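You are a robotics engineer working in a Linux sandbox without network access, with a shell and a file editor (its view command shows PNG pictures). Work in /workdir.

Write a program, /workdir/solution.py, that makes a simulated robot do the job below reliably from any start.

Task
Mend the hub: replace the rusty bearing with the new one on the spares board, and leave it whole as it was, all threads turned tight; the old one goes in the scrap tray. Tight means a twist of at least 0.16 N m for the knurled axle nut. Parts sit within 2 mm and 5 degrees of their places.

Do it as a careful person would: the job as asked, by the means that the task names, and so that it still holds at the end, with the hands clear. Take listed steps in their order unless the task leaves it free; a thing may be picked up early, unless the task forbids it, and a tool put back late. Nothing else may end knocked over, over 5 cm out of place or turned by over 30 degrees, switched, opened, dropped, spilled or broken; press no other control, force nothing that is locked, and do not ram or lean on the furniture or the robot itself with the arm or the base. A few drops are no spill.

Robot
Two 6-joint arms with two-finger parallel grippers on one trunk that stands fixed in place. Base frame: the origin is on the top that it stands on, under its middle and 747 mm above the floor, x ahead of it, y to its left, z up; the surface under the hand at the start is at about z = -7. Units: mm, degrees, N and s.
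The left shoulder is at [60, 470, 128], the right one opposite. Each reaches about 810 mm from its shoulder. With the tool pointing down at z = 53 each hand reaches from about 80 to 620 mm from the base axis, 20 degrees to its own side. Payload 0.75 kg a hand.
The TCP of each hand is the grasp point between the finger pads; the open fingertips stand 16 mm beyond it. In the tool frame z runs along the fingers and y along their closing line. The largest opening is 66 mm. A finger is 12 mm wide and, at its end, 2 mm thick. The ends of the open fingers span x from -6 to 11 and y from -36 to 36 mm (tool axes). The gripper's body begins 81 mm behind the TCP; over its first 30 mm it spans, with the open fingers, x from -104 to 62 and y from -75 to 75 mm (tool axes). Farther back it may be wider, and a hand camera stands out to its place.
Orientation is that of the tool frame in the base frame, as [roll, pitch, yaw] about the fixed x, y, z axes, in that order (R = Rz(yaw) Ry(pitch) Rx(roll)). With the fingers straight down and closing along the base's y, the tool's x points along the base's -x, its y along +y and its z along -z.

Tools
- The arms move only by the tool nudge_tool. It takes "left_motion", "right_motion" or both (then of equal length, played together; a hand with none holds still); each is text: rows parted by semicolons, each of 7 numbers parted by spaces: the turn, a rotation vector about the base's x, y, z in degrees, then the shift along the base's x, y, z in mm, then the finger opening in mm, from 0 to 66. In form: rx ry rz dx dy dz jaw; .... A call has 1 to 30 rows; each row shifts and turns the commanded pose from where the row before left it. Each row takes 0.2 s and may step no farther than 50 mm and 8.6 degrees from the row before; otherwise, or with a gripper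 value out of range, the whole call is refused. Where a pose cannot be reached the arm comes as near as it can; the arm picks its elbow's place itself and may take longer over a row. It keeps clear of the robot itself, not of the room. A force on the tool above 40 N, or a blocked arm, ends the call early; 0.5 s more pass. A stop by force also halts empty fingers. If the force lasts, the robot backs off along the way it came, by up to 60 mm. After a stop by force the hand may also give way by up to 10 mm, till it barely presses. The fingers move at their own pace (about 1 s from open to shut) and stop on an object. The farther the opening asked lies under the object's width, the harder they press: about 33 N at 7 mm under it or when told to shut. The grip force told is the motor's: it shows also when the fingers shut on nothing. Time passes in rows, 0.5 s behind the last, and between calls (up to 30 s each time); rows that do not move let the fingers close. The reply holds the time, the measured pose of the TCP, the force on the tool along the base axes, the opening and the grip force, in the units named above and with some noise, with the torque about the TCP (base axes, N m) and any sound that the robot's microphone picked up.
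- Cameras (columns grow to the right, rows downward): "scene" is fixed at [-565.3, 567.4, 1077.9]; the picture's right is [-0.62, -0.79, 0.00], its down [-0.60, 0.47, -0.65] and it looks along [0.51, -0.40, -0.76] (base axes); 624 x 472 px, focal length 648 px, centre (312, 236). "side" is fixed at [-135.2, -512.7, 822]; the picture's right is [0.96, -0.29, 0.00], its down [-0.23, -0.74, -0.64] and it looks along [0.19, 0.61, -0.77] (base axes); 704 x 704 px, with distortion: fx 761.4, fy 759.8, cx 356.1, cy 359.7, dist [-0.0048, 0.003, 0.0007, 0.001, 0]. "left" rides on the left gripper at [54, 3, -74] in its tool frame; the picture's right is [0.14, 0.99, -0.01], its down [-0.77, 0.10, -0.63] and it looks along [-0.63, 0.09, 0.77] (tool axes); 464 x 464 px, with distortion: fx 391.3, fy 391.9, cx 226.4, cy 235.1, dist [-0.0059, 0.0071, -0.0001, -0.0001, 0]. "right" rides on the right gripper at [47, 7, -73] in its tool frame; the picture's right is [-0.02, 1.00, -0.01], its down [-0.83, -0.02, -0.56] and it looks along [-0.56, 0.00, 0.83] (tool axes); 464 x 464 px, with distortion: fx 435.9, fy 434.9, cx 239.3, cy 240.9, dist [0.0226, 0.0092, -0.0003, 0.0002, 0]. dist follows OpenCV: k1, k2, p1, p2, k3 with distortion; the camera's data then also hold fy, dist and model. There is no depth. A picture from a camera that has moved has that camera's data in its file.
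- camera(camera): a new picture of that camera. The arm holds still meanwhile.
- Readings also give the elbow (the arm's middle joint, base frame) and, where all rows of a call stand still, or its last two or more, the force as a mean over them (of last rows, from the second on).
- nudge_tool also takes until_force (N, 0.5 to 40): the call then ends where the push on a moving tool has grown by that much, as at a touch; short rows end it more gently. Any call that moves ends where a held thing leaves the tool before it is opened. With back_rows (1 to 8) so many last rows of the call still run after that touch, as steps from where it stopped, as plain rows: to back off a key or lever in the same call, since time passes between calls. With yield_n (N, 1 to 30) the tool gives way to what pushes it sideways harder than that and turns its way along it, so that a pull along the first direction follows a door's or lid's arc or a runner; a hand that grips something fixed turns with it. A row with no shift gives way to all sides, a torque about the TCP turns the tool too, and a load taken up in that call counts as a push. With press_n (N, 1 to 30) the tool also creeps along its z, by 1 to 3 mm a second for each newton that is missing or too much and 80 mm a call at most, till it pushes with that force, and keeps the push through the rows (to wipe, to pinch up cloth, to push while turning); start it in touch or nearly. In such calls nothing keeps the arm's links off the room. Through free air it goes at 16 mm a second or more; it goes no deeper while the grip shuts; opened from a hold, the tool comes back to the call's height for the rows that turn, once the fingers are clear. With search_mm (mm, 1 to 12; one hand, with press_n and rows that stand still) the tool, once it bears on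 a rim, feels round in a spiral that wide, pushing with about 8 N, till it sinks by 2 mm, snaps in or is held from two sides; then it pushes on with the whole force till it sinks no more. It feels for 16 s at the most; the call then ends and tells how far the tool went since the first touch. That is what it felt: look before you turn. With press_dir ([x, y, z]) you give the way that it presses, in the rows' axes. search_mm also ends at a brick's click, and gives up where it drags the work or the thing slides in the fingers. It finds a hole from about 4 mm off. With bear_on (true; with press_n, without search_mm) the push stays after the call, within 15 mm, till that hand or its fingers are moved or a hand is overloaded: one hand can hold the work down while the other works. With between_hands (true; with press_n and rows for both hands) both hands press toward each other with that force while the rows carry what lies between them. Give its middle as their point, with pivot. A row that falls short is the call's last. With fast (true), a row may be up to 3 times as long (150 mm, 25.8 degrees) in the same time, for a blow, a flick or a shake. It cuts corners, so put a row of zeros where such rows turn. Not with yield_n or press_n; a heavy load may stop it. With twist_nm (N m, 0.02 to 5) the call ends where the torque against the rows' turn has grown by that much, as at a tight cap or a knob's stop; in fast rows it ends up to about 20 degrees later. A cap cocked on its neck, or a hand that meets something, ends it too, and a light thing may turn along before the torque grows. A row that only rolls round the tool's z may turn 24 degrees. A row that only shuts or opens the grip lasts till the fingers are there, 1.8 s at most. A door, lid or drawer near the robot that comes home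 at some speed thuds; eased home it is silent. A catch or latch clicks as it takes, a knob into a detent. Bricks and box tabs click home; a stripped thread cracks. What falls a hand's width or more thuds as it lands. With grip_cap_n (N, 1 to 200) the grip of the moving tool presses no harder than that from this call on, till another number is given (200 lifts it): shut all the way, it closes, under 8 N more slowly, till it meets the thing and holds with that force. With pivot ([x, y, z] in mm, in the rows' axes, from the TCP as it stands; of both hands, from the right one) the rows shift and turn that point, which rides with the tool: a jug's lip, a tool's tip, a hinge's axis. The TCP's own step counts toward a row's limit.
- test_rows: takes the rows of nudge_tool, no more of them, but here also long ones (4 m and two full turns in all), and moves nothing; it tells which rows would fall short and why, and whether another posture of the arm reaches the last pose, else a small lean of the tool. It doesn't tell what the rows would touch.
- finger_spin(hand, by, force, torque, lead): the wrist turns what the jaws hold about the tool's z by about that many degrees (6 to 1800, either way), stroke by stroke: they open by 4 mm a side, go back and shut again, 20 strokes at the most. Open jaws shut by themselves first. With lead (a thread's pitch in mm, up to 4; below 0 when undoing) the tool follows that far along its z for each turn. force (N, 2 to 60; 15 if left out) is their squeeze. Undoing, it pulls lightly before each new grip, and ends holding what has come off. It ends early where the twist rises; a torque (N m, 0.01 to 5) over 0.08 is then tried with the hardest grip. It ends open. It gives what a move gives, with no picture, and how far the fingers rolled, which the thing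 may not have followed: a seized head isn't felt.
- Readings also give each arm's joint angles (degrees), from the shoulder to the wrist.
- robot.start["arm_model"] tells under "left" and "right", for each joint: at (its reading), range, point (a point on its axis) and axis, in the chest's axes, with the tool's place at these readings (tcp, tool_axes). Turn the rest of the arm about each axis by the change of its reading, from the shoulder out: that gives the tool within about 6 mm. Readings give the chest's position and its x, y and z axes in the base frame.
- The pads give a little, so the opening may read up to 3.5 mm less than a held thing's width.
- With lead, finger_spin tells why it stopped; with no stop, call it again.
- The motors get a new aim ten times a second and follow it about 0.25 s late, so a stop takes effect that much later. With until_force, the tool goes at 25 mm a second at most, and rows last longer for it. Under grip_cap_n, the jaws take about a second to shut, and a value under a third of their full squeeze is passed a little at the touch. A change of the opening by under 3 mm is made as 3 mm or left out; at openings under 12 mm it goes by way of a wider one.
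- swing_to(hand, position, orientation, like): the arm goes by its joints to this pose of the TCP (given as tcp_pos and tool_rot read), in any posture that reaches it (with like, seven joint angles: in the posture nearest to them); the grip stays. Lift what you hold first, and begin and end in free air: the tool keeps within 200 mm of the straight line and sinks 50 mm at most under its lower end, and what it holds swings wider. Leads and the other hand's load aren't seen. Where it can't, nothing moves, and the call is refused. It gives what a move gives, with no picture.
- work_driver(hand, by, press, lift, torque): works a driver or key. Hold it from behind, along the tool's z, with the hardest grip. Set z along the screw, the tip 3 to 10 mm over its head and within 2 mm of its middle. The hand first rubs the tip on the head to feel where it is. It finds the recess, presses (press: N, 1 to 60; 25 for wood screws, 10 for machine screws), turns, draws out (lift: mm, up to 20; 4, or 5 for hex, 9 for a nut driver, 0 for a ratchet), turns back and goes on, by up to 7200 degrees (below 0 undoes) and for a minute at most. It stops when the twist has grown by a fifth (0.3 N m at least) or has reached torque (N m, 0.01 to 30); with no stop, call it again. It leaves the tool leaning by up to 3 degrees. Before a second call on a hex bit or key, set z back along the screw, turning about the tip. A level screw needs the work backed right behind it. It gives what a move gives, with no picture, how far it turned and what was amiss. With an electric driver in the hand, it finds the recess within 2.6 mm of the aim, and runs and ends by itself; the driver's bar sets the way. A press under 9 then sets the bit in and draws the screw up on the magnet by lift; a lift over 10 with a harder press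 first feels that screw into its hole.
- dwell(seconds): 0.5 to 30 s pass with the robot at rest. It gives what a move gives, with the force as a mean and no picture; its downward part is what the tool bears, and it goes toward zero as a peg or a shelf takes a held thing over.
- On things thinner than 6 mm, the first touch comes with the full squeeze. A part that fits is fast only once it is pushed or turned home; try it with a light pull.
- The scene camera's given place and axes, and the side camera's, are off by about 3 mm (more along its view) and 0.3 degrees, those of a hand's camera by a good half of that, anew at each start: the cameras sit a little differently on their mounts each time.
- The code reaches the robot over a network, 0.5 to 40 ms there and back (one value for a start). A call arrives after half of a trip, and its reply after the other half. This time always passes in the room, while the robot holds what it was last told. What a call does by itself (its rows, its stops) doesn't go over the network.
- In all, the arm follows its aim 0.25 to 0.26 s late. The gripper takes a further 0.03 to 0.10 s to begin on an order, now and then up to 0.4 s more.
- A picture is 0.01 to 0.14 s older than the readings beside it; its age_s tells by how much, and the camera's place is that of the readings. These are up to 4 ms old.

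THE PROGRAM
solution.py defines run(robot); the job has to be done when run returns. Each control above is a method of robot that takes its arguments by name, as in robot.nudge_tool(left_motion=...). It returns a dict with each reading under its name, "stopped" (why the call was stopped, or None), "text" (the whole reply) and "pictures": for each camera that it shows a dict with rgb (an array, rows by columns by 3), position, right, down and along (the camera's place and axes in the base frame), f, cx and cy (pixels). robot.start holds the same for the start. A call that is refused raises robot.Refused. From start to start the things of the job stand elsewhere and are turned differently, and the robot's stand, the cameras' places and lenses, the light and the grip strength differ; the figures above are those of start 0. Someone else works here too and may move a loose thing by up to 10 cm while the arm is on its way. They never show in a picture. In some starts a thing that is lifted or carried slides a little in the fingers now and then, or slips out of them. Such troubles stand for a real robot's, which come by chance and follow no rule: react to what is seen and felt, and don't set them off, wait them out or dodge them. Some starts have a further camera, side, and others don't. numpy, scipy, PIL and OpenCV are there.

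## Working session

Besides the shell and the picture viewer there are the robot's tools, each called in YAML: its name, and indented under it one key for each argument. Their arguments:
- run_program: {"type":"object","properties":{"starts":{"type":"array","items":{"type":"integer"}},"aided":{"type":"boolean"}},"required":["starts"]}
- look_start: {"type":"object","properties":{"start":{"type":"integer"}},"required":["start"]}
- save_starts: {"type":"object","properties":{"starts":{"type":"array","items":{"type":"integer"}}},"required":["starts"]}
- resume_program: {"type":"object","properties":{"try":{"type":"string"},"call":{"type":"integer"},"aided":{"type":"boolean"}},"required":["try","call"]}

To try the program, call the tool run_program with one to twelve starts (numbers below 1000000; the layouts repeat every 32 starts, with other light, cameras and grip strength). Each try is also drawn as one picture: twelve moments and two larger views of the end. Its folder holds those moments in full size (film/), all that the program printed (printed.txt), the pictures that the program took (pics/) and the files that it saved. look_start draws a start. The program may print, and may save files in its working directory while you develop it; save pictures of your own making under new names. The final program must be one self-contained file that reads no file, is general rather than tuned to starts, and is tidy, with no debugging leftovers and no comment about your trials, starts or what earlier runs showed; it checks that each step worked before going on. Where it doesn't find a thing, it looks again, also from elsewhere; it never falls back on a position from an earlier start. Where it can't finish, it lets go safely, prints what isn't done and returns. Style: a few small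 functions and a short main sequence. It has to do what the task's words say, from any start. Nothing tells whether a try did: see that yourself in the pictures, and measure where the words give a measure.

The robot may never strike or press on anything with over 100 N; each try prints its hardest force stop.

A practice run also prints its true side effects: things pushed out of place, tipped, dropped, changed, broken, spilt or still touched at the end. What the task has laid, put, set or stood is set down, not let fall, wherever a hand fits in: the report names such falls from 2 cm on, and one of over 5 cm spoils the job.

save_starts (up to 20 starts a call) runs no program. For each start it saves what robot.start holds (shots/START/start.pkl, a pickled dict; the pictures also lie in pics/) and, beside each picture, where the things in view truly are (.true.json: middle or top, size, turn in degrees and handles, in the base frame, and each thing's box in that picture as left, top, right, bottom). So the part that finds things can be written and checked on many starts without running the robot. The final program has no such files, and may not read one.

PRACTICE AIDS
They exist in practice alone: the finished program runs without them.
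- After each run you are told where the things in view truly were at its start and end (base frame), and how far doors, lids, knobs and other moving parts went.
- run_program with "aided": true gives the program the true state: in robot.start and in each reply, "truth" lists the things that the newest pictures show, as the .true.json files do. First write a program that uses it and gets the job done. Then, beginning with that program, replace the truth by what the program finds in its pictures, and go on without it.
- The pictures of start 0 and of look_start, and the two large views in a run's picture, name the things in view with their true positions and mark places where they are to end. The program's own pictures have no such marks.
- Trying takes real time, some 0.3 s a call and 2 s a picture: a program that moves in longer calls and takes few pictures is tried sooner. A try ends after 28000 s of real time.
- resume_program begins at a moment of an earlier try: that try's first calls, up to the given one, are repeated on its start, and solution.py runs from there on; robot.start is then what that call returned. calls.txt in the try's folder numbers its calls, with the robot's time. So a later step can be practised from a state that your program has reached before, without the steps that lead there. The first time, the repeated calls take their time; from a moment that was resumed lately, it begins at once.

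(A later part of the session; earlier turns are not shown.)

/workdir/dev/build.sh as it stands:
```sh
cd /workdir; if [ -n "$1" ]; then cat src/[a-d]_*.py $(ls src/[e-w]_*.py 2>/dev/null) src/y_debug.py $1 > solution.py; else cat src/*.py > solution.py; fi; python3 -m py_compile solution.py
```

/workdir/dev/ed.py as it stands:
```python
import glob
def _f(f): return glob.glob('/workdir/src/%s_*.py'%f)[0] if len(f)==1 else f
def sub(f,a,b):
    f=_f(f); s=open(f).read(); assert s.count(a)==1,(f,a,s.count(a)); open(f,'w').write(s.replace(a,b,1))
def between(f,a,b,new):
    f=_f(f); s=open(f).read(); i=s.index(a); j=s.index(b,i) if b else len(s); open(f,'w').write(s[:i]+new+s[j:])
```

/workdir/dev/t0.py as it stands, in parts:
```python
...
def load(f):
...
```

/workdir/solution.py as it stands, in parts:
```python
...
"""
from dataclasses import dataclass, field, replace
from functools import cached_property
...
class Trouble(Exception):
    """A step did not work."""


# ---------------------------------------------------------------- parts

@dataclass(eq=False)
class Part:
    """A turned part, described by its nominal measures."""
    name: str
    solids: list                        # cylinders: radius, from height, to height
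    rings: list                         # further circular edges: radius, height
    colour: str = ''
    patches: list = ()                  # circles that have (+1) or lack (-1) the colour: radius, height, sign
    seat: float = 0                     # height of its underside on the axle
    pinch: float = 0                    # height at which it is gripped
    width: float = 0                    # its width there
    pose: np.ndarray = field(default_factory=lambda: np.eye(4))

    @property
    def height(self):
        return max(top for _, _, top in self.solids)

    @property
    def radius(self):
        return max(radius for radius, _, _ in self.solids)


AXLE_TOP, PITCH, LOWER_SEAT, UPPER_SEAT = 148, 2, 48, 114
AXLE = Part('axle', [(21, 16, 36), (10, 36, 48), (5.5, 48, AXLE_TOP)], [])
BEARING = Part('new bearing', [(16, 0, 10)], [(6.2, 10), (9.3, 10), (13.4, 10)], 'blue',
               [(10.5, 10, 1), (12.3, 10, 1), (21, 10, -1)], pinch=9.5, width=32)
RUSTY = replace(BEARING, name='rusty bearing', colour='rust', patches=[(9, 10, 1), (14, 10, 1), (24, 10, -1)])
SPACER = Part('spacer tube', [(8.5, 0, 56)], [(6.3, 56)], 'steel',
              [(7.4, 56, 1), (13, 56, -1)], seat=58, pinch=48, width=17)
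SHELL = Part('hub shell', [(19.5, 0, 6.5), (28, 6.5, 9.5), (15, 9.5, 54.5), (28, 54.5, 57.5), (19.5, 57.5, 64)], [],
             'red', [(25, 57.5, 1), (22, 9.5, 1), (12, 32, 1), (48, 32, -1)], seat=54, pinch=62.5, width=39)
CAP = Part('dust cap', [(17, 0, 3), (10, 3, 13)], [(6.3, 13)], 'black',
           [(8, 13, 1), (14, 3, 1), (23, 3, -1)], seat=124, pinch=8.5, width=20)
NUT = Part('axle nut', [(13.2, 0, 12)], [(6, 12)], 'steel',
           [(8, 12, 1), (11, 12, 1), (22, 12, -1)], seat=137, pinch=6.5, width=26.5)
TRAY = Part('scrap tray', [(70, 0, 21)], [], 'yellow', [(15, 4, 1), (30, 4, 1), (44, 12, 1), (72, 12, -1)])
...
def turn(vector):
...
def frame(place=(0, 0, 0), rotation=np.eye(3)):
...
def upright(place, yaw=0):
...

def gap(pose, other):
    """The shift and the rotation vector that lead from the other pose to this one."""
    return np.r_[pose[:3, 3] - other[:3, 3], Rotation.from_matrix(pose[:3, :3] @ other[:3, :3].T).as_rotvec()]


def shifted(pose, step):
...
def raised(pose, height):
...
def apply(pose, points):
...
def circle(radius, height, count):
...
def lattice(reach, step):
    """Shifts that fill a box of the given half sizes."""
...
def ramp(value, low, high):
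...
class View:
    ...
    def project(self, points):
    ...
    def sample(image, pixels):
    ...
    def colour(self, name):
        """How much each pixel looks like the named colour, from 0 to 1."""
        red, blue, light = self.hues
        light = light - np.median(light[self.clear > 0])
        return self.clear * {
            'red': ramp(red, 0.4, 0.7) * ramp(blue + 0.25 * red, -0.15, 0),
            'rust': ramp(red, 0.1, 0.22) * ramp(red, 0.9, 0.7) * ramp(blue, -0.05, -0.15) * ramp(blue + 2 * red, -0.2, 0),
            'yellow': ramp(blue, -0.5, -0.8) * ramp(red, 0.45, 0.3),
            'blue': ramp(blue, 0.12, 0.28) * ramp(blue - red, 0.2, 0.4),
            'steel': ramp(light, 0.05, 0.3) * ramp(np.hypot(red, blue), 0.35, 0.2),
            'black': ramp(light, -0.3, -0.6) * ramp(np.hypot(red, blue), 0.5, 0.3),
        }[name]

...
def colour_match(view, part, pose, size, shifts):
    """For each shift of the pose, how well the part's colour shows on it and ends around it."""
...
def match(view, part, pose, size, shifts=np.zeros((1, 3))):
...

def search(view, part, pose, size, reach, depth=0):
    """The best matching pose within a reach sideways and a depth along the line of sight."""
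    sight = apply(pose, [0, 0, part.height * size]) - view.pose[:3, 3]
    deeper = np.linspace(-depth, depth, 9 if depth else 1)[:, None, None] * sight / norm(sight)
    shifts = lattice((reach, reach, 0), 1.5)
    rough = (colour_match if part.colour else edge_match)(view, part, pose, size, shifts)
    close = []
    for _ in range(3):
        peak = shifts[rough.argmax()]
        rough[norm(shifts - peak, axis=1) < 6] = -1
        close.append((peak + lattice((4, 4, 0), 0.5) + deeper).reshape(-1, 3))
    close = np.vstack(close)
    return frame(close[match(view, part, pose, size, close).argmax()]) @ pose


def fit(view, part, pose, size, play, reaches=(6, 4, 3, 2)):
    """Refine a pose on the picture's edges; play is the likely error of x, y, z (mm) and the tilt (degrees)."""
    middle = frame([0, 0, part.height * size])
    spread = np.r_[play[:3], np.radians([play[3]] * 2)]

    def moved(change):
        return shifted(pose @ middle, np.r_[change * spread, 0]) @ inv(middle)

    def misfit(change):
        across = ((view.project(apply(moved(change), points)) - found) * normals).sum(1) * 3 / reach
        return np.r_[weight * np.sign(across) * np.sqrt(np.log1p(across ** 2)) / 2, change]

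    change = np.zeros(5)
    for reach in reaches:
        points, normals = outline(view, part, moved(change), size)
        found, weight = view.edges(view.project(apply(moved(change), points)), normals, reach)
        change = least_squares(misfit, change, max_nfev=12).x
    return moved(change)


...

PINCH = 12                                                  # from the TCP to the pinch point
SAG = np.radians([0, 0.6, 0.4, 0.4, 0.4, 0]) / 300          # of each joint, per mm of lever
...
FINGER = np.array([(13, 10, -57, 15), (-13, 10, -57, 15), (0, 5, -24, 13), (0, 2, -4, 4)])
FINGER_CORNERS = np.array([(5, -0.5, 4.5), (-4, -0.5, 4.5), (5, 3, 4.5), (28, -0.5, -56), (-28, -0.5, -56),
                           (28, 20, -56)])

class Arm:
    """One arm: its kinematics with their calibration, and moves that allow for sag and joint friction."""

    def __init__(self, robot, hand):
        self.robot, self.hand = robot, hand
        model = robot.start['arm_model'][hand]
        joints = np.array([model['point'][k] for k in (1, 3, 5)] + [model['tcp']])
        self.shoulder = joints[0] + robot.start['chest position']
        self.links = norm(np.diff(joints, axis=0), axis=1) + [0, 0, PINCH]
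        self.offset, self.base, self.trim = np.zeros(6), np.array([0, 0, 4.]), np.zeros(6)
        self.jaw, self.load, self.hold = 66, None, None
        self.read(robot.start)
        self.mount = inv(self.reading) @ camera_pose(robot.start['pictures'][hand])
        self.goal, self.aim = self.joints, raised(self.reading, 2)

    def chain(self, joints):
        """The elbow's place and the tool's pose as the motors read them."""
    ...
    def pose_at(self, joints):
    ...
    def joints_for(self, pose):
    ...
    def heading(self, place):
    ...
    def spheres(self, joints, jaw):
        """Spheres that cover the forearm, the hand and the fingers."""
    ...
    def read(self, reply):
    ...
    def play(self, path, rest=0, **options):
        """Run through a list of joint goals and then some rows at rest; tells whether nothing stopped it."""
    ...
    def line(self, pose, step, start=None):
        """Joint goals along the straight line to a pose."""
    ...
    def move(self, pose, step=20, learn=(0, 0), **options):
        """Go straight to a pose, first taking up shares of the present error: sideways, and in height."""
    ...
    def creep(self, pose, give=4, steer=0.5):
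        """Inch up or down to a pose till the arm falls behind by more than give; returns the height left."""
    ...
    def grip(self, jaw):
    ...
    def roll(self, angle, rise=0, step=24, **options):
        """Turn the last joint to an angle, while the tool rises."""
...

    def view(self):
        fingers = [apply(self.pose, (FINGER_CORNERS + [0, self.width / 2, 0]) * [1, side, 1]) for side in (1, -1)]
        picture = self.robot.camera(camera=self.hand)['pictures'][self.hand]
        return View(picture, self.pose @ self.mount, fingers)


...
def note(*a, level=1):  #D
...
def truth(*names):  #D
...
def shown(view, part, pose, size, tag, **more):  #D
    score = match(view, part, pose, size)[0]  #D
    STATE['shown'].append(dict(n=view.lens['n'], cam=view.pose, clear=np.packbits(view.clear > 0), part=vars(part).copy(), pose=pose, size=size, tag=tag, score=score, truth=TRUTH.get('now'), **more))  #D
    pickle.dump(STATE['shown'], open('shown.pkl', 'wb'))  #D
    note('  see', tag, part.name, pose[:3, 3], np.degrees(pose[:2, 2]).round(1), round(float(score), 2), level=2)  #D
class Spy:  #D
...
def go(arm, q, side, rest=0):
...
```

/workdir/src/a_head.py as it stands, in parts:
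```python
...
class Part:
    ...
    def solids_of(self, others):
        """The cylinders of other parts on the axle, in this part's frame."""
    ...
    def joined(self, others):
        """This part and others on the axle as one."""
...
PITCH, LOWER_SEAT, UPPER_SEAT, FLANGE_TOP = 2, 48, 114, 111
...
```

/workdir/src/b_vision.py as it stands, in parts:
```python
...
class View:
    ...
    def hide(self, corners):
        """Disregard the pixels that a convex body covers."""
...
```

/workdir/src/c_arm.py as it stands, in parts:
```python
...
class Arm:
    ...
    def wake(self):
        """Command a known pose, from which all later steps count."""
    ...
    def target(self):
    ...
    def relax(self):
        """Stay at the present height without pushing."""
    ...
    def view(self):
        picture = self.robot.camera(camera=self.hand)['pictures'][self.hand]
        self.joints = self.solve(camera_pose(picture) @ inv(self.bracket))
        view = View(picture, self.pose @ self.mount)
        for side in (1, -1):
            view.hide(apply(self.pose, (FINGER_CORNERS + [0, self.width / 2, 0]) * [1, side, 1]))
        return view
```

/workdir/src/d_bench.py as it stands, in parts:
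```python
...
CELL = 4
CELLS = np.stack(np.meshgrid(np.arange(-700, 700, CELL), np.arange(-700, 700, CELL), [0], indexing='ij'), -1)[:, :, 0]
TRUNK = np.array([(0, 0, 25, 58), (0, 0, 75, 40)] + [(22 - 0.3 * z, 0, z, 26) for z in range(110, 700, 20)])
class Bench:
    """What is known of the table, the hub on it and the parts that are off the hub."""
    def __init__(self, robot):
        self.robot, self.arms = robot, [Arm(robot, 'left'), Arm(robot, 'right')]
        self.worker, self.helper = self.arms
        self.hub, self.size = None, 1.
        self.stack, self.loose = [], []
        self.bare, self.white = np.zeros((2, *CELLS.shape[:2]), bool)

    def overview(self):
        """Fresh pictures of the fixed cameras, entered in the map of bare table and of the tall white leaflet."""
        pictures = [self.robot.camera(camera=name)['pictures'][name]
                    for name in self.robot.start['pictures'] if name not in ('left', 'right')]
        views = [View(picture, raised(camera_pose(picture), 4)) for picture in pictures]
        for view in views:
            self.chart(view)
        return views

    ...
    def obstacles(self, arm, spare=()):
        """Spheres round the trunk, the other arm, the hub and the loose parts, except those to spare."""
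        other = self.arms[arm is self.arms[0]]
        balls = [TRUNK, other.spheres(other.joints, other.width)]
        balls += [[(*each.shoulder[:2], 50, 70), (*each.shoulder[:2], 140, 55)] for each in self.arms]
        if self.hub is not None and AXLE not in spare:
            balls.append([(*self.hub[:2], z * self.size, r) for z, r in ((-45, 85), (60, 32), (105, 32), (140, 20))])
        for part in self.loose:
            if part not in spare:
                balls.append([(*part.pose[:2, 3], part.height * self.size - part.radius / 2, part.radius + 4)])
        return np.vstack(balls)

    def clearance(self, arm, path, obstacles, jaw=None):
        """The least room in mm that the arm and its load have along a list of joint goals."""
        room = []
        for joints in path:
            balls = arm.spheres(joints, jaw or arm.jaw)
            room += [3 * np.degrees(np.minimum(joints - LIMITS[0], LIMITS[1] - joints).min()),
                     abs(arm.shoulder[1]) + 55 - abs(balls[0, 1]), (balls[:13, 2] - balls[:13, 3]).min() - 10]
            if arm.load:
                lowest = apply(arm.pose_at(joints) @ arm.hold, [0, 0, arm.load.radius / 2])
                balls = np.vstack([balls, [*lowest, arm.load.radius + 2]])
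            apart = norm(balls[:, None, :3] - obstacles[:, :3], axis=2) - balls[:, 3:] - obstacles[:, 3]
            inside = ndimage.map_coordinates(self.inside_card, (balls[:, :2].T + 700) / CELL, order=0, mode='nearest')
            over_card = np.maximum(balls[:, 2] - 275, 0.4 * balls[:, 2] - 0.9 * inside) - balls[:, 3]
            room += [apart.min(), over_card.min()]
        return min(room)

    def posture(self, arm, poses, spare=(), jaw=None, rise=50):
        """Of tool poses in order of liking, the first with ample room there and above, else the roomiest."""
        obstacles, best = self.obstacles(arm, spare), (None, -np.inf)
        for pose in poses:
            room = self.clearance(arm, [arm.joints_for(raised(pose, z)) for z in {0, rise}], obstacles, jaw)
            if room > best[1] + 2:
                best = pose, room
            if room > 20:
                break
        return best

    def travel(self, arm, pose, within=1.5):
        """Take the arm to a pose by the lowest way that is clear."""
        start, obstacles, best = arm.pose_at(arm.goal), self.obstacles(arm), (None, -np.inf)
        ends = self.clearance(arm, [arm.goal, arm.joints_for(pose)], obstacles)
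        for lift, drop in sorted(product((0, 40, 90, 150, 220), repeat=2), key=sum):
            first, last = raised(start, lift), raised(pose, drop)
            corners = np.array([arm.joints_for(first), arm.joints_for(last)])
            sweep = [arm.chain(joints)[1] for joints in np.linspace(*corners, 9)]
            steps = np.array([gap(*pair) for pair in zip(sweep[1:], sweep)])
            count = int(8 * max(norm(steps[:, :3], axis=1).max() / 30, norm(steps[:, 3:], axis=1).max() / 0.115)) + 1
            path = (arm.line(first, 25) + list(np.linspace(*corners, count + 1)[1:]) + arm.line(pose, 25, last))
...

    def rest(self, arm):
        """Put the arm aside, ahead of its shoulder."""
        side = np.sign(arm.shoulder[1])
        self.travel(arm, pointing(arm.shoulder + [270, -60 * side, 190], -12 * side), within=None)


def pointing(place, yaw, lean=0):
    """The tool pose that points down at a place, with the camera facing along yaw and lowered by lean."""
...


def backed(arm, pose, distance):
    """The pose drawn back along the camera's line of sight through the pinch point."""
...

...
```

```bash
cd /workdir && python3 - <<'EOF'
exec(open('dev/ed.py').read())
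sub('a',"    pose: np.ndarray = field(default_factory=lambda: np.eye(4))\n","")
sub('a',"dataclass, field, replace","dataclass, replace")
sub('a',"@dataclass(eq=False)","@dataclass(frozen=True, eq=False)")
sub('b',"'red': ramp(red, 0.4, 0.7) * ramp(blue + 0.25 * red, -0.15, 0),","'red': ramp(red, 0.4, 0.7) * ramp(blue + 0.4 * red, -0.12, 0),")
between('b',"def search(","def fit(",'''def search(view, part, pose, size, reach, depth=0):
    """The best matching pose within a reach sideways and a depth along the line of sight."""
    sight = apply(pose, [0, 0, part.height * size]) - view.pose[:3, 3]
    step = max(norm(sight) / 140, reach / 80)
    deeper = np.linspace(-depth, depth, 9 if depth else 1)[:, None, None]
    shifts = lattice((reach, reach, 0), step)
    rough = (colour_match if part.colour and reach > 10 else edge_match)(view, part, pose, size, shifts)
    close = []
    for _ in range(3):
        peak = shifts[rough.argmax()]
        rough[norm(shifts - peak, axis=1) < 5 * step] = -1
        close.append(peak + lattice((3, 3, 0), 0.375) * step + deeper * (sight + peak) / norm(sight + peak))
    close = np.reshape(close, (-1, 3))
    return frame(close[match(view, part, pose, size, close).argmax()]) @ pose


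''')
between('c',"FINGER_CORNERS =","class Arm",'''FINGER_CORNERS = np.array([(8, 0, 6), (-4, 0, 6), (8, 4, 6), (30, 3, -56), (-22, 5, -56), (30, 20, -56)])


''')
between('d',"        self.stack, self.loose","        self.bare, self","        self.stack, self.loose = [SPACER, SHELL, BEARING, CAP], {}\n")
sub('d','''    def overview(self):''','''    def on_axle(self, height):
        """The place on the hub's axis at a nominal height."""
        return self.hub + [0, 0, height * self.size]

    def nearest(self, place):
        return min(self.arms, key=lambda arm: norm(arm.shoulder - place))

    def overview(self):''')
between('d',"        for part in self.loose:","        return np.vstack(balls)",'''        for part, pose in self.loose.items():
            if part not in spare:
                balls.append([(*apply(pose, [0, 0, part.height * self.size - part.radius / 2]), part.radius + 4)])
''')
sub('d',"def clearance(self, arm, path, obstacles, jaw=None):","def clearance(self, arm, path, obstacles, jaw, floor=-np.inf):")
sub('d',"jaw or arm.jaw","jaw")
sub('d',"room += [apart.min(), over_card.min()]","room += [apart.min(), over_card.min(), (balls[:, 2] - balls[:, 3]).min() - floor]")
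between('d',"    def posture(","def pointing(",'''    def roomiest(self, arm, poses, spare=(), jaw=66, rise=50):
        """Of tool poses in order of liking, the first with ample room there and above, else the roomiest."""
        obstacles, best = self.obstacles(arm, spare), (None, 0)
        for pose in poses:
            room = self.clearance(arm, [arm.joints_for(raised(pose, z)) for z in {0, rise}], obstacles, jaw)
            if room > best[1]:
                best = pose, room + 3
            if room > 15:
                break
        return best[0]

    def posture(self, arm, poses, *details):
        pose = self.roomiest(arm, poses, *details)
        if pose is None:
            raise Trouble(f'the {arm.hand} arm has no room or reach')
        return pose

    def travel(self, arm, pose):
        """Take the arm to a pose by the lowest way that is clear."""
        obstacles, best = self.obstacles(arm), (None, -np.inf)
        ends = self.clearance(arm, [arm.goal, arm.joints_for(pose)], obstacles, arm.jaw, 10)
        for lift, drop in sorted(product((0, 40, 90, 150, 220), repeat=2), key=sum):
            first, last = raised(arm.target, lift), raised(pose, drop)
            corners = np.array([arm.joints_for(first), arm.joints_for(last)])
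            sweep = [arm.chain(joints)[1] for joints in np.linspace(*corners, 9)]
            steps = np.array([gap(*pair) for pair in zip(sweep[1:], sweep)])
            count = int(8 * max(norm(steps[:, :3], axis=1).max() / 25, norm(steps[:, 3:], axis=1).max() / 0.11)) + 1
            path = (arm.line(first, 20) + list(np.linspace(*corners, count + 1)[1:]) + arm.line(pose, 20, last))
            room = self.clearance(arm, path, obstacles, arm.jaw, 10)
            if room > best[1] + 2:
                best = path, room
            if room > min(20, ends - 2):
                break
        note('   travel', arm.hand, pose[:3, 3], np.degrees(arm.joints_for(pose)).round(), 'room', round(best[1]), 'ends', round(ends), len(best[0]), level=1 if best[1] < min(0, ends - 3) else 2)  #D
        arm.trim = np.zeros(6)
        if not arm.play(best[0], rest=1):
            raise Trouble(f'the {arm.hand} arm was stopped on its way')

    def rest(self, arm):
        """Put the arm aside, ahead of its shoulder."""
        side = np.sign(arm.shoulder[1])
        self.travel(arm, pointing(arm.shoulder + [270, -60 * side, 190], -12 * side))


''')
between('d',"def backed(",None,'')
open('src/e_find.py','w').write('''# ---------------------------------------------------------------- finding things

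SWINGS = (0, 20, -20, 40, -40, 65, -65, 90, -90, 120, -120, 150, -150)


def backed(arm, pose, distance, aside=0):
    """The pose drawn back so that the camera sees its place between the fingers, or else past the load."""
    eye = arm.mount[:3, 3]
    if arm.load:
        return pose @ frame([0.29 * (distance - eye[2]) - eye[0], aside, -distance])
    return pose @ frame(distance * eye / norm(eye))


def look(bench, arm, place, distance, swing=0):
    """A picture of a place from the arm's camera."""
    poses = (backed(arm, pointing(place, arm.heading(place) + swing + more, lean), distance)
             for lean in (0, 15, -15, 30, 45) for more in SWINGS[:9])
    pose = bench.posture(arm, poses, (), 66, 0)
    arm.jaw = arm.jaw if arm.load else 66
    bench.travel(arm, pose)
    return arm.view()


def sightings(views, part, height):
    """Places on the table where the fixed cameras see the part's colour, the likeliest first."""
    places = lattice((300, 480, 0), 5) + [120, 0, 0]
    score = sum(colour_match(view, part, frame([0, 0, height]), 1, places) ** 2 for view in views)
    found = []
    while score.max() > 0.04 and len(found) < 3:
        found.append(places[score.argmax()] * 1.)
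        score[norm(places - found[-1], axis=1) < 50] = 0
    return found


def guesses(bench, part, last, height=0):
    """Places to look for a thing, with the distance to look from: where it was, then farther afield."""
    if last is not None:
        yield from ((last, 70), (last, 170))
    if part.colour:
        for arm in bench.arms:
            bench.rest(arm)
        yield from ((place, 120) for place in sightings(bench.overview(), part, height))
    places = lattice((200, 400, 0), 130) + [140., 0, 0]
    for index in np.argsort(norm(places - (bench.hub if last is None else last), axis=1)):
        yield places[index], 170


def sees_hub(bench, view, reach=6, hidden_by=(), place=None):
    """Whether the picture shows the hub with its present parts; if so, its place is updated."""
    base = next((part for part in bench.stack if part.colour == 'red'), AXLE)
    model = base.joined([part for part in [AXLE, *bench.stack] if part is not base])
    model = replace(model, screens=base.solids_of(hidden_by))
    pose = raised(frame(bench.hub if place is None else place), base.seat * bench.size)
    pose = fit(view, model, search(view, model, pose, bench.size, reach), bench.size, (3, 3, 0.5, 0.4))
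    shown(view, model, pose, bench.size, 'hub')  #D
    found = match(view, model, pose, bench.size)[0] > 0.33
    if found:
        bench.hub = apply(pose, [0, 0, model.height * bench.size]) * [1, 1, 0]
    return found


def find_hub(bench, hidden_by=()):
    """Look at the hub from close by, after searching for it if it has been moved; gives the picture."""
    for place, distance in guesses(bench, SHELL, bench.hub, SHELL.seat):
        with suppress(NoRoom):
            if distance == 70 or sees_hub(bench, look(bench, bench.worker, place + [0, 0, 110], distance), 110,
                                          hidden_by, place):
                before = bench.hub
                view = look(bench, bench.worker, bench.on_axle(AXLE.height), 50)
                if sees_hub(bench, view, 30, hidden_by) and norm(bench.hub - before) < 15:
                    return view
    raise Trouble('the hub is not to be seen')


def height_on_axle(bench, view, part, highest):
    """How far above its seat the picture shows a part on the axle; None if it is not there."""
    model = replace(part, screens=part.solids_of([each for each in [AXLE, *bench.stack] if each.seat != part.seat]))
    pose, shifts = frame(bench.on_axle(part.seat)), np.arange(-2, highest, 0.5)[:, None] * [0, 0, 1]
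    pose = frame(shifts[match(view, model, pose, bench.size, shifts).argmax()]) @ pose
    pose = fit(view, model, pose, bench.size, (0.1, 0.1, 2, 0.1), (3, 2))
    shown(view, model, pose, bench.size, 'axle', lift=pose[2, 3] - part.seat * bench.size)  #D
    return pose[2, 3] - part.seat * bench.size if match(view, model, pose, bench.size)[0] > 0.3 else None


def sees(bench, view, part, place, reach):
    """Whether the picture shows a loose part near a place; if so, its pose is updated."""
    pose = search(view, part, frame(place), bench.size, reach, 12)
    poses = [fit(view, part, pose, bench.size, (5, 5, 5, 0.3))]
    scores = [match(view, part, poses[0], bench.size)[0]]
    for yaw in range(0, 360, 60) if scores[0] < 0.75 else ():
        tilted = pose @ frame([0, 0, 3], turn(apply(upright([0, 0, 0], yaw), [0.42, 0, 0])))
        poses.append(fit(view, part, search(view, part, tilted, bench.size, 6, 12), bench.size, (5, 5, 5, 10)))
        scores.append(match(view, part, poses[-1], bench.size)[0] - 0.1)
    shown(view, part, poses[np.argmax(scores)], bench.size, 'loose', scores=np.round(scores, 2))  #D
    if max(scores) > 0.42:
        bench.loose[part] = poses[np.argmax(scores)]
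    return max(scores) > 0.42


def find(bench, part):
    """Look for a loose part with the camera of the arm that suits."""
    last = bench.loose[part][:3, 3] if part in bench.loose else None
    for place, distance in guesses(bench, part, last, 4):
        arm = bench.worker if norm(place - bench.worker.shoulder) < 620 else bench.helper
        with suppress(NoRoom):
            view = look(bench, arm, place + [0, 0, part.height], distance)
            if sees(bench, view, part, place, 0.45 * (distance + 100)):
                return
    raise Trouble(f'the {part.name} is not to be seen')


def find_tray(bench, arm):
    """Look past the arm's load for a place in the tray that is well away from its walls."""
    grid = lattice((200, 200, 0), 2).reshape(201, 201, 3)
    for place, _ in guesses(bench, TRAY, bench.loose[TRAY][:3, 3] if TRAY in bench.loose else None):
        for swing in (0, 0, 50):
            with suppress(NoRoom):
                view = look(bench, arm, place, 215, swing)
                yellow = view.sample(view.colour('yellow'), view.project(grid + place + [0, 0, 12])) > 0.3
                inside = 2 * ndimage.distance_transform_edt(ndimage.binary_closing(yellow, iterations=3))
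                note('  tray', place, inside.max(), level=2)  #D
                if inside.max() < 10:
                    break
                place = place + grid[inside > inside.max() - 4].mean(0)
                bench.loose[TRAY] = frame(place)
                if inside.max() > 38:
                    return place
    raise Trouble('the scrap tray is not to be seen')


# ---------------------------------------------------------------- calibration

def adjust(bench, arm, looks):
    """Fit the joint offsets, the camera's mount and the parts' size so that all looks at the shell agree."""
    spread = np.r_[np.radians([0.4, 0.7, 0.7, 3, 3, 3]), [30] * 3, [1.5] * 3, np.radians([0.2] * 3),
                   0.06 if arm is bench.worker else 1e-6]
    size = 1 if arm is bench.worker else bench.size

    def misfit(change):
        values = change * spread
        arm.offset, arm.base, arm.mount = values[:6], values[6:9], shifted(arm.bracket, values[9:15])
        bench.size = size + values[15]
        errors = [change, [(arm.base[2] - 4) / 8]]
        for joints, middle, axis in looks:
            camera = arm.pose_at(joints) @ arm.mount
            error = apply(camera, middle * bench.size) - bench.on_axle(FLANGE_TOP)
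            errors += [error @ camera[:3, :3] / [0.25, 0.25, norm(middle) / 250], (camera[:2, :3] @ axis) / 0.015]
        return np.concatenate(errors)

    left = misfit(least_squares(misfit, np.zeros(16), loss='soft_l1', f_scale=2).x)
    note(' adjust', np.degrees(arm.offset), arm.base, gap(arm.mount, arm.bracket)[:3], round(bench.size, 4), left[17:].reshape(-1, 5)[:, :3].ravel().round(1), level=2)  #D
    return abs(left).max()


def measure_shell(bench, arm, joints, view, reach, depth):
    """The joints, and the shell's flange and axis in the camera's frame; None if the picture does not show it."""
    model = replace(SHELL, screens=SHELL.solids_of([BEARING, CAP, NUT, replace(NUT, seat=NUT.seat + 5)]))
    view.pose = arm.pose_at(joints) @ arm.mount
    pose = search(view, model, frame(bench.on_axle(SHELL.seat)), bench.size, reach, depth)
    pose = fit(view, model, pose, bench.size, (10, 10, 10, 5), (8, 5, 3, 2, 2) if depth else (3, 2, 2))
    shown(view, model, pose, bench.size, 'cal')  #D
    if match(view, model, pose, bench.size)[0] < 0.25:
        return None
    seen = inv(view.pose) @ pose
    return joints, apply(seen, [0, 0, (FLANGE_TOP - SHELL.seat) * bench.size]) / bench.size, seen[:3, 2]


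def calibrate(bench, arm):
    """Look at the shell from several sides to learn where the hand and its camera truly are."""
    shots, looks = [], []
    for distance, swing in ((165, 0), (100, -80), (90, 0), (100, 80), (180, 60), (130, -40), (220, 0), (130, 40)):
        if len(looks) < 6 and (looks or distance > 150):
            with suppress(NoRoom):
                view = look(bench, arm, bench.on_axle(FLANGE_TOP), distance, swing)
                seen = measure_shell(bench, arm, arm.joints, view, 60, 40 if len(looks) < 3 else 8)
                if seen:
                    shots.append((arm.joints, view))
                    looks.append(seen)
                    adjust(bench, arm, looks)
    looks = list(filter(None, (measure_shell(bench, arm, *shot, 4, 0) for shot in shots)))
    if len(looks) < 4 or adjust(bench, arm, looks) > 8:
        raise Trouble(f'the pictures of the {arm.hand} camera do not agree on the hub')


def gauge_fingers(bench):
    """Touch the shell's flange to learn how far the worker's fingertips stand out from its camera."""
    arm = bench.worker
    find_hub(bench, [NUT])
    place = bench.on_axle(FLANGE_TOP) + [0, 0, TIP]
    pose = bench.posture(arm, (pointing(place, arm.heading(place) + swing) for swing in SWINGS), [AXLE])
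    arm.jaw = 47 * bench.size
    arm.move(raised(pose, 45))
    arm.creep(raised(pose, 7), stride=12)
    longer = arm.creep(raised(pose, -8)) - 8
    note(' gauge', longer, arm.width)  #D
    arm.move(raised(pose, 65))
    if abs(longer) > 7:
        raise Trouble('the fingers do not touch the flange where it is seen')
    arm.base, arm.mount = arm.base - [0, 0, longer], frame([0, 0, -longer]) @ arm.mount


''')
sub('a','''    """A step did not work."""
''','''    """A step did not work."""


class NoRoom(Trouble):
    """An arm cannot take a pose."""
''')
sub('a',"from dataclasses","from contextlib import suppress\nfrom dataclasses")
sub('d',"raise Trouble(f'the {arm.hand} arm has no room or reach')","raise NoRoom(f'the {arm.hand} arm has no room or reach')")
between('c',"PINCH = 12","SAG = ","PINCH, TIP, PALM = 12, 4, 86                                # from the pinch point to the TCP, fingertips and palm\n")
sub('c','''[1, side, 1]))
        return view''','''[1, side, 1]))
        if self.load and past_load:
            rims = [circle(1.1 * radius + 1, 1.05 * z, 16) for radius, *ends in self.load.solids for z in ends]
            view.hide(apply(self.pose @ self.hold, np.vstack(rims)))
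        return view''')
sub('c','''    def view(self):
''','''    def view(self, past_load=True):
        """A picture from the hand's camera, in which the fingers and as a rule the load do not count."""
''')
open('src/f_handle.py','w').write('''# ---------------------------------------------------------------- handling loose parts

def grips(bench, arm, part, pose, leans):
    """Tool poses that grip a part in the given pose with level jaws, the handiest first."""
    easiest = pointing(pose[:3, 3], arm.heading(pose[:3, 3]))
    for lean in leans:
        poses = [pose @ pointing([0, 0, part.pinch * bench.size], arm.heading(pose[:3, 3]) + swing, lean)
                 for swing in range(-180, 180, 15)]
        yield from sorted((each for each in poses if abs(each[2, 1]) < 0.15 and each[2, 2] < -0.55),
                          key=lambda each: norm(gap(each, easiest)[3:]))


def carries(arm, place):
    """Tool poses that hold the load upright at a place, the handiest first."""
    held = upright(place) @ inv(arm.hold)
    facing = np.degrees(np.arctan2(-held[0, 1], held[1, 1]))
    return (upright(place, arm.heading(place) + swing - facing) @ inv(arm.hold) for swing in SWINGS)


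def holds(bench, arm, part):
    return -4 < arm.width - part.width * bench.size < 2


def grasp(bench, arm, part, rest, pose, over=0):
    """Lower the open fingers round a part that rests in a pose, from some height over it, and grip it."""
    arm.jaw = min(part.width * bench.size + 18, 66)
    arm.move(raised(pose, (part.height - part.pinch) * bench.size + over + 14))
    if arm.creep(pose, stride=10) > 3:
        raise Trouble(f'the fingers do not get round the {part.name}')
    arm.grip(part.width * bench.size - 10)
    note(' grasp', part.name, arm.width, arm.squeeze, (inv(arm.pose) @ rest)[:3, 3], level=2)  #D
    if not holds(bench, arm, part):
        raise Trouble(f'the fingers missed the {part.name}')
    arm.load, arm.hold = part, inv(arm.pose) @ rest
    check_load(bench, arm)


def check_load(bench, arm):
    """Measure in a picture how the load sits in the fingers now."""
    part, view, size = arm.load, arm.view(past_load=False), bench.size
    model = replace(part, colour='')
    poses = [fit(view, model, search(view, model, arm.pose @ arm.hold, size, 0), size, (2, 2, 0.5, 0.7))]
    for tilt in (0, -0.25, 0.25, -0.5, 0.5):
        pose = search(view, model, arm.pose @ frame(rotation=turn([0, tilt, 0])) @ arm.hold, size, 7, 8)
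        poses.append(fit(view, model, pose, size, (4, 4, 4, 8)))
    scores = [match(view, model, pose, size)[0] - 0.06 * (pose is not poses[0]) for pose in poses]
    shown(view, model, poses[np.argmax(scores)], size, 'hand', scores=np.round(scores, 2), slid=gap(inv(arm.pose) @ poses[np.argmax(scores)], arm.hold) * [1, 1, 1, 57, 57, 57], free=gap(inv(arm.pose) @ poses[1], arm.hold) * [1, 1, 1, 57, 57, 57])  #D
    if max(scores) < 0.3 or not holds(bench, arm, part):
        raise Trouble(f'the {part.name} is not in the fingers')
    arm.hold = inv(arm.pose) @ poses[np.argmax(scores)]


def let_go(arm, rise):
    """Open the fingers a little and draw them off upward."""
    arm.grip(arm.width + 14)
    arm.load = None
    arm.move(raised(arm.target, rise))


def pick_up(bench, arm, part, leans):
    """Take a loose part that has been found, after a last close look."""
    known = bench.loose[part]
    pose = bench.posture(arm, grips(bench, arm, part, known, leans), [part, TRAY], part.width + 18)
    arm.jaw = 66
    bench.travel(arm, backed(arm, pose, 45))
    if not sees(bench, arm.view(), part, known[:3, 3], 20):
        raise Trouble(f'the {part.name} is no longer where it was')
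    rest = bench.loose[part]
    pose = min(grips(bench, arm, part, rest, leans), key=lambda each: norm(gap(each, pose)[3:]))
    grasp(bench, arm, part, rest, pose)
    del bench.loose[part]
    arm.move(raised(arm.target, 45))


def set_down(bench, arm, place):
    """Set the load down at a place by touch, and let go."""
    part = arm.load
    pose = bench.posture(arm, carries(arm, place), [TRAY], part.width + 18)
    rest = pose @ arm.hold
    bench.travel(arm, raised(pose, 50))
    check_load(bench, arm)
    arm.move(raised(rest @ inv(arm.hold), 28))
    if arm.creep(raised(rest @ inv(arm.hold), 8), stride=6) > 2 or arm.creep(raised(rest @ inv(arm.hold), -12)) < 0.5:
        raise Trouble(f'the {part.name} does not come to rest where it should')
    bench.loose[part] = frame((arm.pose @ arm.hold)[:3, 3])
    note(' set', part.name, bench.loose[part][:3, 3])  #D
    let_go(arm, 50)


def free_spot(bench, arm, taker, leans):
    """A bare place on the table where the arm can set its load down and the taker can grip it."""
    margin = CELL * ndimage.distance_transform_edt(bench.bare)
    for part, pose in bench.loose.items():
        margin = np.minimum(margin, norm(CELLS - pose[:3, 3], axis=2) - part.radius - 5)
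    to_hub, to_worker = (norm((CELLS - place)[..., :2], axis=2) for place in (bench.hub, bench.worker.shoulder))
    margin = np.minimum(margin, to_hub - 75) - arm.load.radius
    cost = 0.3 * to_hub + 0.5 * np.maximum(abs(to_worker - 380), 70) - 4 * np.minimum(margin, 45)
    cost[(margin < 15) | (to_worker > 640) | (norm((CELLS - taker.shoulder)[..., :2], axis=2) > 660)
         | (norm((CELLS - arm.shoulder)[..., :2], axis=2) > 680)] = np.inf
    while np.isfinite(cost.min()):
        place = CELLS[np.unravel_index(cost.argmin(), cost.shape)] * 1.
        if (bench.roomiest(arm, carries(arm, place)) is not None and
                bench.roomiest(taker, grips(bench, taker, arm.load, frame(place), leans), [arm]) is not None):
            return place
        cost[norm(CELLS - place, axis=2) < 25] = np.inf
    raise NoRoom(f'there is no free place for the {arm.load.name}')


def fetch(bench, part, taker, leans=(0,)):
    """Get a loose part into the taker's fingers; the other arm passes it by way of the table if need be."""
    if taker.load is part:
        return
    giver = bench.other(taker)
    if giver.load is not part:
        find(bench, part)
        if bench.roomiest(taker, grips(bench, taker, part, bench.loose[part], leans), [part, TRAY, giver]) is None:
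            giver = bench.nearest(bench.loose[part][:3, 3])
            pick_up(bench, giver, part, (30, 15, 45, 0, -20, -45))
    if giver.load is part:
        set_down(bench, giver, free_spot(bench, giver, taker, leans))
    pick_up(bench, taker, part, leans)


def park(bench, part):
    """Stand a part that has come off the hub on the table."""
    fetch(bench, part, bench.worker)
    set_down(bench, bench.worker, free_spot(bench, bench.worker, bench.worker, (0,)))


def scrap(bench, part):
    """Lay a part in the scrap tray, and see that it lies there."""
    if TRAY not in bench.loose:
        find_tray(bench, bench.helper)
    place = bench.loose[TRAY][:3, 3]
    arm = next((arm for arm in bench.arms if arm.load is part), bench.nearest(place))
    if arm.load and bench.roomiest(arm, carries(arm, place), [TRAY, bench.other(arm)], rise=120) is None:
        set_down(bench, arm, free_spot(bench, arm, bench.nearest(place), (0, 15, 30)))
        arm = bench.nearest(place)
    fetch(bench, part, arm, (0, 15, 30))
    place = find_tray(bench, arm)
    set_down(bench, arm, place + [0, 0, 3])
    if not sees(bench, look(bench, arm, place + [0, 0, 12], 70), part, place + [0, 0, 3], 40):
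        raise Trouble(f'the {part.name} is not in the tray')


''')
sub('d','''        other = self.arms[arm is self.arms[0]]
        balls = [TRUNK, other.spheres(other.joints, other.width)]
        balls += [[(*each.shoulder[:2], 50, 70), (*each.shoulder[:2], 140, 55)] for each in self.arms]
''','''        other = self.other(arm)
        balls = [TRUNK] + [[(*each.shoulder[:2], 50, 70), (*each.shoulder[:2], 140, 55)] for each in self.arms]
        balls.append(other.spheres(other.joints if other.busy else other.joints_for(other.home), other.width))
''')
sub('d','''    def nearest(''','''    def other(self, arm):
        return self.arms[arm is self.arms[0]]

    def nearest(''')
between('d',"    def rest(self, arm):","def pointing(",'''    def rest(self, arm):
        """Put the arm aside, if it is not there yet."""
        if norm(gap(arm.home, arm.pose)[:3]) > 40:
            self.travel(arm, arm.home)


''')
sub('d','''        """Take the arm to a pose by the lowest way that is clear."""
''','''        """Take the arm to a pose by the lowest way that is clear; an idle other arm makes room first."""
        if pose is not arm.home and not self.other(arm).busy:
            self.rest(self.other(arm))
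''')
sub('c',"self.jaw, self.load, self.hold = 66, None, None","""self.jaw, self.load, self.hold, self.busy = 66, None, None, False
        side = np.sign(self.shoulder[1])
        self.home = pointing(self.shoulder + [270, -60 * side, 190], -12 * side)""")
s=open('src/d_bench.py').read(); i=s.index('def pointing('); open('src/d_bench.py','w').write(s[:i])
sub('a','def gap(',s[i:]+'def gap(')
sub('f',"frame(place), leans), [arm])","frame(place), leans))"); sub('f',"[part, TRAY, giver]","[part, TRAY]"); sub('f',"[TRAY, bench.other(arm)]","[TRAY]")
open('src/g_hub.py','w').write('''# ---------------------------------------------------------------- work on the axle

STROKE = 160                # the wrist turns the nut from this angle to its opposite


def lift_clear(bench, arm):
    """Draw the load up and off the axle."""
    rise = bench.on_axle(AXLE.height)[2] - (arm.pose @ arm.hold)[2, 3]
    level = frame(arm.pose[:3, 3], arm.target[:3, :3])
    if arm.creep(raised(level, rise + 6), stride=6, force=6) > 4:
        raise Trouble(f'the {arm.load.name} sticks on the axle')
    arm.move(raised(level, rise + 30))


def grip_on_axle(bench, part, leans=(0,)):
    """Grip the topmost part on the axle."""
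    arm = bench.worker
    find_hub(bench)
    rest = frame(bench.on_axle(part.seat))
    pose = bench.posture(arm, grips(bench, arm, part, rest, leans), [AXLE], part.width + 18, AXLE.height - part.seat)
    over = (AXLE.height - part.seat - part.height) * bench.size
    bench.travel(arm, backed(arm, raised(pose, over), 45))
    if not sees_hub(bench, arm.view()):
        raise Trouble('the hub is no longer where it was')
    moved = frame(bench.on_axle(part.seat) - rest[:3, 3])
    grasp(bench, arm, part, moved @ rest, moved @ pose, over)


def take_off(bench, part, leans=(0,)):
    grip_on_axle(bench, part, leans)
    lift_clear(bench, bench.worker)
    bench.stack.remove(part)


def over_axle(bench, part):
    """Bring a part over the axle's end, looking at both on the way; gives the tool pose at which they touch."""
    arm = bench.worker
    fetch(bench, part, arm)
    top = bench.on_axle(AXLE.height)
    rest = bench.posture(arm, carries(arm, bench.on_axle(part.seat)), [AXLE], part.width + 14, 100) @ arm.hold
    tool = frame(top, (rest @ inv(arm.hold))[:3, :3])
    asides = (backed(arm, tool, part.pinch * bench.size + 50, side * (10 + 2.2 * part.radius)) for side in (1, -1))
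    bench.travel(arm, bench.posture(arm, asides, (), part.width, 0))
    if not sees_hub(bench, arm.view(), 10):
        raise Trouble('the hub is no longer where it was')
    rest[:3, 3] = bench.on_axle(AXLE.height)
    arm.move(raised(rest @ inv(arm.hold), 14), 12)
    check_load(bench, arm)
    return rest @ inv(arm.hold)


def enter(bench, pose, caught):
    """Try the load on the axle's end, each time where it is then likeliest to fit, till it has caught."""
    arm, spots = bench.worker, lattice((3.5, 3.5, 0), 0.25)
    belief = np.exp(-norm(spots, axis=1) / 0.6)
    near = np.exp(-(norm(spots[:, None] - spots, axis=2) / 0.8) ** 2)
    for attempt in range(7):
        aim = frame(spots[(near @ belief).argmax()]) @ pose
        if attempt:
            arm.move(raised(aim, 10))
        left = arm.creep(raised(aim, -4))
        note(' enter', arm.load.name, attempt, 'left %.1f' % left, (inv(pose) @ arm.pose)[:2, 3])  #D
        tried = gap(arm.pose, pose)[:3] * [1, 1, 0]
        if caught(left):
            return
        belief *= 0.1 + ramp(norm(spots - tried, axis=1), 0.5, 1.3)
    raise Trouble(f'the {arm.load.name} does not go on the axle')


def put_on(bench, part):
    """Slide a part down the axle to its seat, and see that it sits there."""
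    arm = bench.worker
    pose = over_axle(bench, part)
    enter(bench, pose, lambda left: left < 1)
    depth = min((AXLE.height - part.seat) * bench.size + 2, PALM + part.pinch)
    pose[:2, 3] = (pose[:2, 3] + arm.pose[:2, 3]) / 2
    left = arm.creep(raised(pose, -depth), stride=6, force=6)
    note(' slid', part.name, 'left %.1f' % left, 'high %.1f' % ((arm.pose @ arm.hold)[2, 3] - part.seat * bench.size))  #D
    if left > 9:
        raise Trouble(f'the {part.name} sticks on the axle')
    let_go(arm, max(bench.on_axle(AXLE.height)[2] - arm.pose[2, 3], 0) + 25)
    bench.stack.append(part)
    high = height_on_axle(bench, find_hub(bench), part, 12)
    if high is None or high > 6:
        raise Trouble(f'the {part.name} is not on its seat')


def press_home(bench):
    """Press on the upper bearing with the fingertips till it is felt to be down on its seat."""
    arm = bench.worker
    find_hub(bench)
    place = bench.on_axle(UPPER_SEAT + BEARING.height) + [0, 0, TIP]
    pose = bench.posture(arm, (pointing(place, arm.heading(place) + swing) for swing in SWINGS), [AXLE])
    arm.jaw = 23 * bench.size
    arm.move(raised(pose, 36))
    arm.creep(raised(pose, 7), stride=10)
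    high = arm.creep(raised(pose, -3)) - 3
    note(' before press', high)  #D
    arm.relax()
    for arm.pull in (-8, -16, -22, -28, -14, 0):
        arm.play([], rest=2)
        note('  press', arm.pull, arm.reply[arm.hand + '_force'], gap(arm.pose, pose)[:3])  #D
    arm.move(raised(pose, 10))
    high = arm.creep(raised(pose, -3)) - 3
    note(' after press', high)  #D
    arm.move(raised(pose, 55))
    if high > 1.3:
        raise Trouble('the upper bearing does not go home')


def grip_nut(bench, angle):
    """Grip the nut with the wrist at an angle; gives its height above its seat."""
    arm = bench.worker
    arm.roll(angle, rise=8)
    view = arm.view()
    high = height_on_axle(bench, view, NUT, 14) if sees_hub(bench, view, 6, [NUT, replace(NUT, seat=147)]) else None
    if high is None:
        raise Trouble('the nut is not seen on the axle')
    rest = raised(frame(bench.on_axle(NUT.seat)), high)
    if arm.creep(frame(apply(rest, [0, 0, NUT.pinch]), arm.target[:3, :3]), stride=4) > 3:
        raise Trouble('the fingers do not get round the nut')
    arm.grip(NUT.width * bench.size - 10)
    if not holds(bench, arm, NUT):
        raise Trouble('the fingers missed the nut')
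    arm.hold = inv(arm.pose) @ rest
    note(' nut %.1f' % high, bench.hub[:2], arm.hold[:3, 3], arm.width, arm.squeeze, truth('nut', 'stand'), level=2)  #D
    return high


def approach_nut(bench):
    arm = bench.worker
    find_hub(bench, [NUT])
    place = bench.on_axle(AXLE.height) + [0, 0, 22]
    arm.jaw = NUT.width * bench.size + 20
    arm.move(pointing(place, arm.heading(place)))


def nut_is_free(bench):
    """Whether the gripped nut follows a light pull."""
    arm = bench.worker
    left = arm.creep(raised(frame(arm.pose[:3, 3], arm.target[:3, :3]), 4), force=3)
    note(' pull left %.1f' % left, level=2)  #D
    arm.relax()
    return left < 1.5


def unscrew(bench):
    """Turn the nut off the axle, stroke by stroke."""
    arm = bench.worker
    approach_nut(bench)
    for _ in range(12):
        high = grip_nut(bench, STROKE)
        if not (arm.roll(STROKE - 24, step=6) and arm.roll(-STROKE, rise=PITCH + 1)):
            raise Trouble('the nut does not turn')
        if high > (AXLE.height - NUT.seat - 2.5 * PITCH) * bench.size and nut_is_free(bench):
            arm.load = NUT
            return arm.move(raised(arm.target, 30))
        arm.grip(arm.width + 20)
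    raise Trouble('the nut does not come off')


def tighten(bench):
    """Turn the gripped nut on in small steps; tells whether it then resists well beyond the twist asked."""
    arm = bench.worker
    for _ in range(25):
        if np.degrees(arm.goal[5]) > STROKE + 6 or not arm.roll(np.degrees(arm.goal[5]) + 2, step=1, rest=2):
            break
        lag = np.degrees(arm.goal[5] + arm.trim[5] - arm.joints[5])
        note('  tighten %.0f lag %.2f' % (np.degrees(arm.goal[5]), lag), arm.twist, gap(arm.pose, arm.target)[:3], level=2)  #D
        if lag > 2:
            arm.roll(np.degrees(arm.joints[5]), step=1)
            return True
    return False


def start_nut(bench):
    """Set the nut on the axle's end and give it a first turn, so that it holds against a light pull."""
    arm = bench.worker

    def caught(_):
        angle = np.degrees(arm.goal[5])
        arm.roll(STROKE, rise=-1, step=16)
        if not nut_is_free(bench):
            return True
        arm.roll(angle, rise=4)
        return False

    enter(bench, over_axle(bench, NUT), caught)
    let_go(arm, 35)


def screw_down(bench):
    """Turn the nut down stroke by stroke till it is tight, and see that it is on its seat."""
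    arm = bench.worker
    approach_nut(bench)
    for _ in range(12):
        high = grip_nut(bench, -STROKE)
        turned = arm.roll(STROKE, rise=-min(PITCH, high), step=22 if high > 2.5 * PITCH else 7, twist_nm=0.1)
        tight = not turned and tighten(bench)
        arm.grip(arm.width + 20)
        if tight:
            break
    arm.move(raised(arm.target, 35))
    high = height_on_axle(bench, find_hub(bench, [NUT]), NUT, 14)
    note(' nut end', high)  #D
    if not tight or high is None or high > 1.8:
        raise Trouble('the nut is not tight on its seat')


''')
open('dev/m3.py','w').write('''def persist(bench, step, *details):
    note('STEP', step.__name__, *[getattr(d, 'name', '') for d in details], truth('stand', *[d.name[-5:] for d in details if hasattr(d, 'name')]))
    return step(bench, *details)
def survey(bench):
    for arm in bench.arms: arm.wake()
    views = bench.overview()
    for arm in bench.arms: bench.rest(arm)
    views += bench.overview()
    bench.hub = sightings(views, SHELL, SHELL.seat)[0]
    bench.worker = bench.nearest(bench.hub); bench.helper = bench.other(bench.worker)
    for part in (TRAY, BEARING):
        for place in sightings(views, part, 4 * (part is BEARING))[:1]: bench.loose[part] = frame(place)
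def mend(bench):
    persist(bench, survey)
    persist(bench, calibrate, bench.worker)
    note('size', bench.size, [np.array(t['size']) / [120, 90, 148] for t in TRUTH['now'] if t['name'] == 'axle stand'])
    persist(bench, calibrate, bench.helper)
    persist(bench, gauge_fingers)
    persist(bench, unscrew); persist(bench, park, NUT)
    persist(bench, take_off, CAP); persist(bench, park, CAP)
    view = find_hub(bench)
    sc = [colour_match(view, p, frame(bench.on_axle(UPPER_SEAT)), bench.size, np.zeros((1, 3)))[0] for p in (BEARING, RUSTY)]; note('colours', sc)
    if sc[0] > sc[1]:
        unit, rusty = SHELL.joined([BEARING]), replace(RUSTY, seat=LOWER_SEAT, pinch=6)
        bench.stack = [rusty, SPACER, unit]; above = [SPACER, unit]
    else:
        rusty, above = RUSTY, []; bench.stack = [SPACER, SHELL, rusty]
    for part in above[::-1]:
        persist(bench, take_off, part); persist(bench, park, part)
    persist(bench, take_off, rusty, (30, 25, 38) if above else (0,))
    persist(bench, scrap, rusty)
    spare = replace(BEARING, name='new bearing', seat=rusty.seat); bench.loose[spare] = bench.loose.pop(BEARING)
    for part in [spare] + above: persist(bench, put_on, part)
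    persist(bench, press_home)
    persist(bench, put_on, CAP)
    persist(bench, start_nut); persist(bench, screw_down)
    bench.rest(bench.worker)
def run(robot):
    bench = Bench(Spy(robot)); t0 = time.time()
    try: mend(bench)
    except Exception: note(traceback.format_exc()[-900:])
    bench.overview(); note('END', round(time.time() - t0), truth('stand', 'bear', 'shell', 'cap', 'nut', 'spacer'))
''')
sub('y',"round(float(score), 2), level=2)","round(float(score), 2), *['%s %s' % (k, np.round(v, 2)) for k, v in more.items()], 'p%d' % view.lens['n'], level=2)")
EOF
bash dev/build.sh dev/m3.py; python3 -m pyflakes solution.py 2>/dev/null | head
```

```text
(no output)
```

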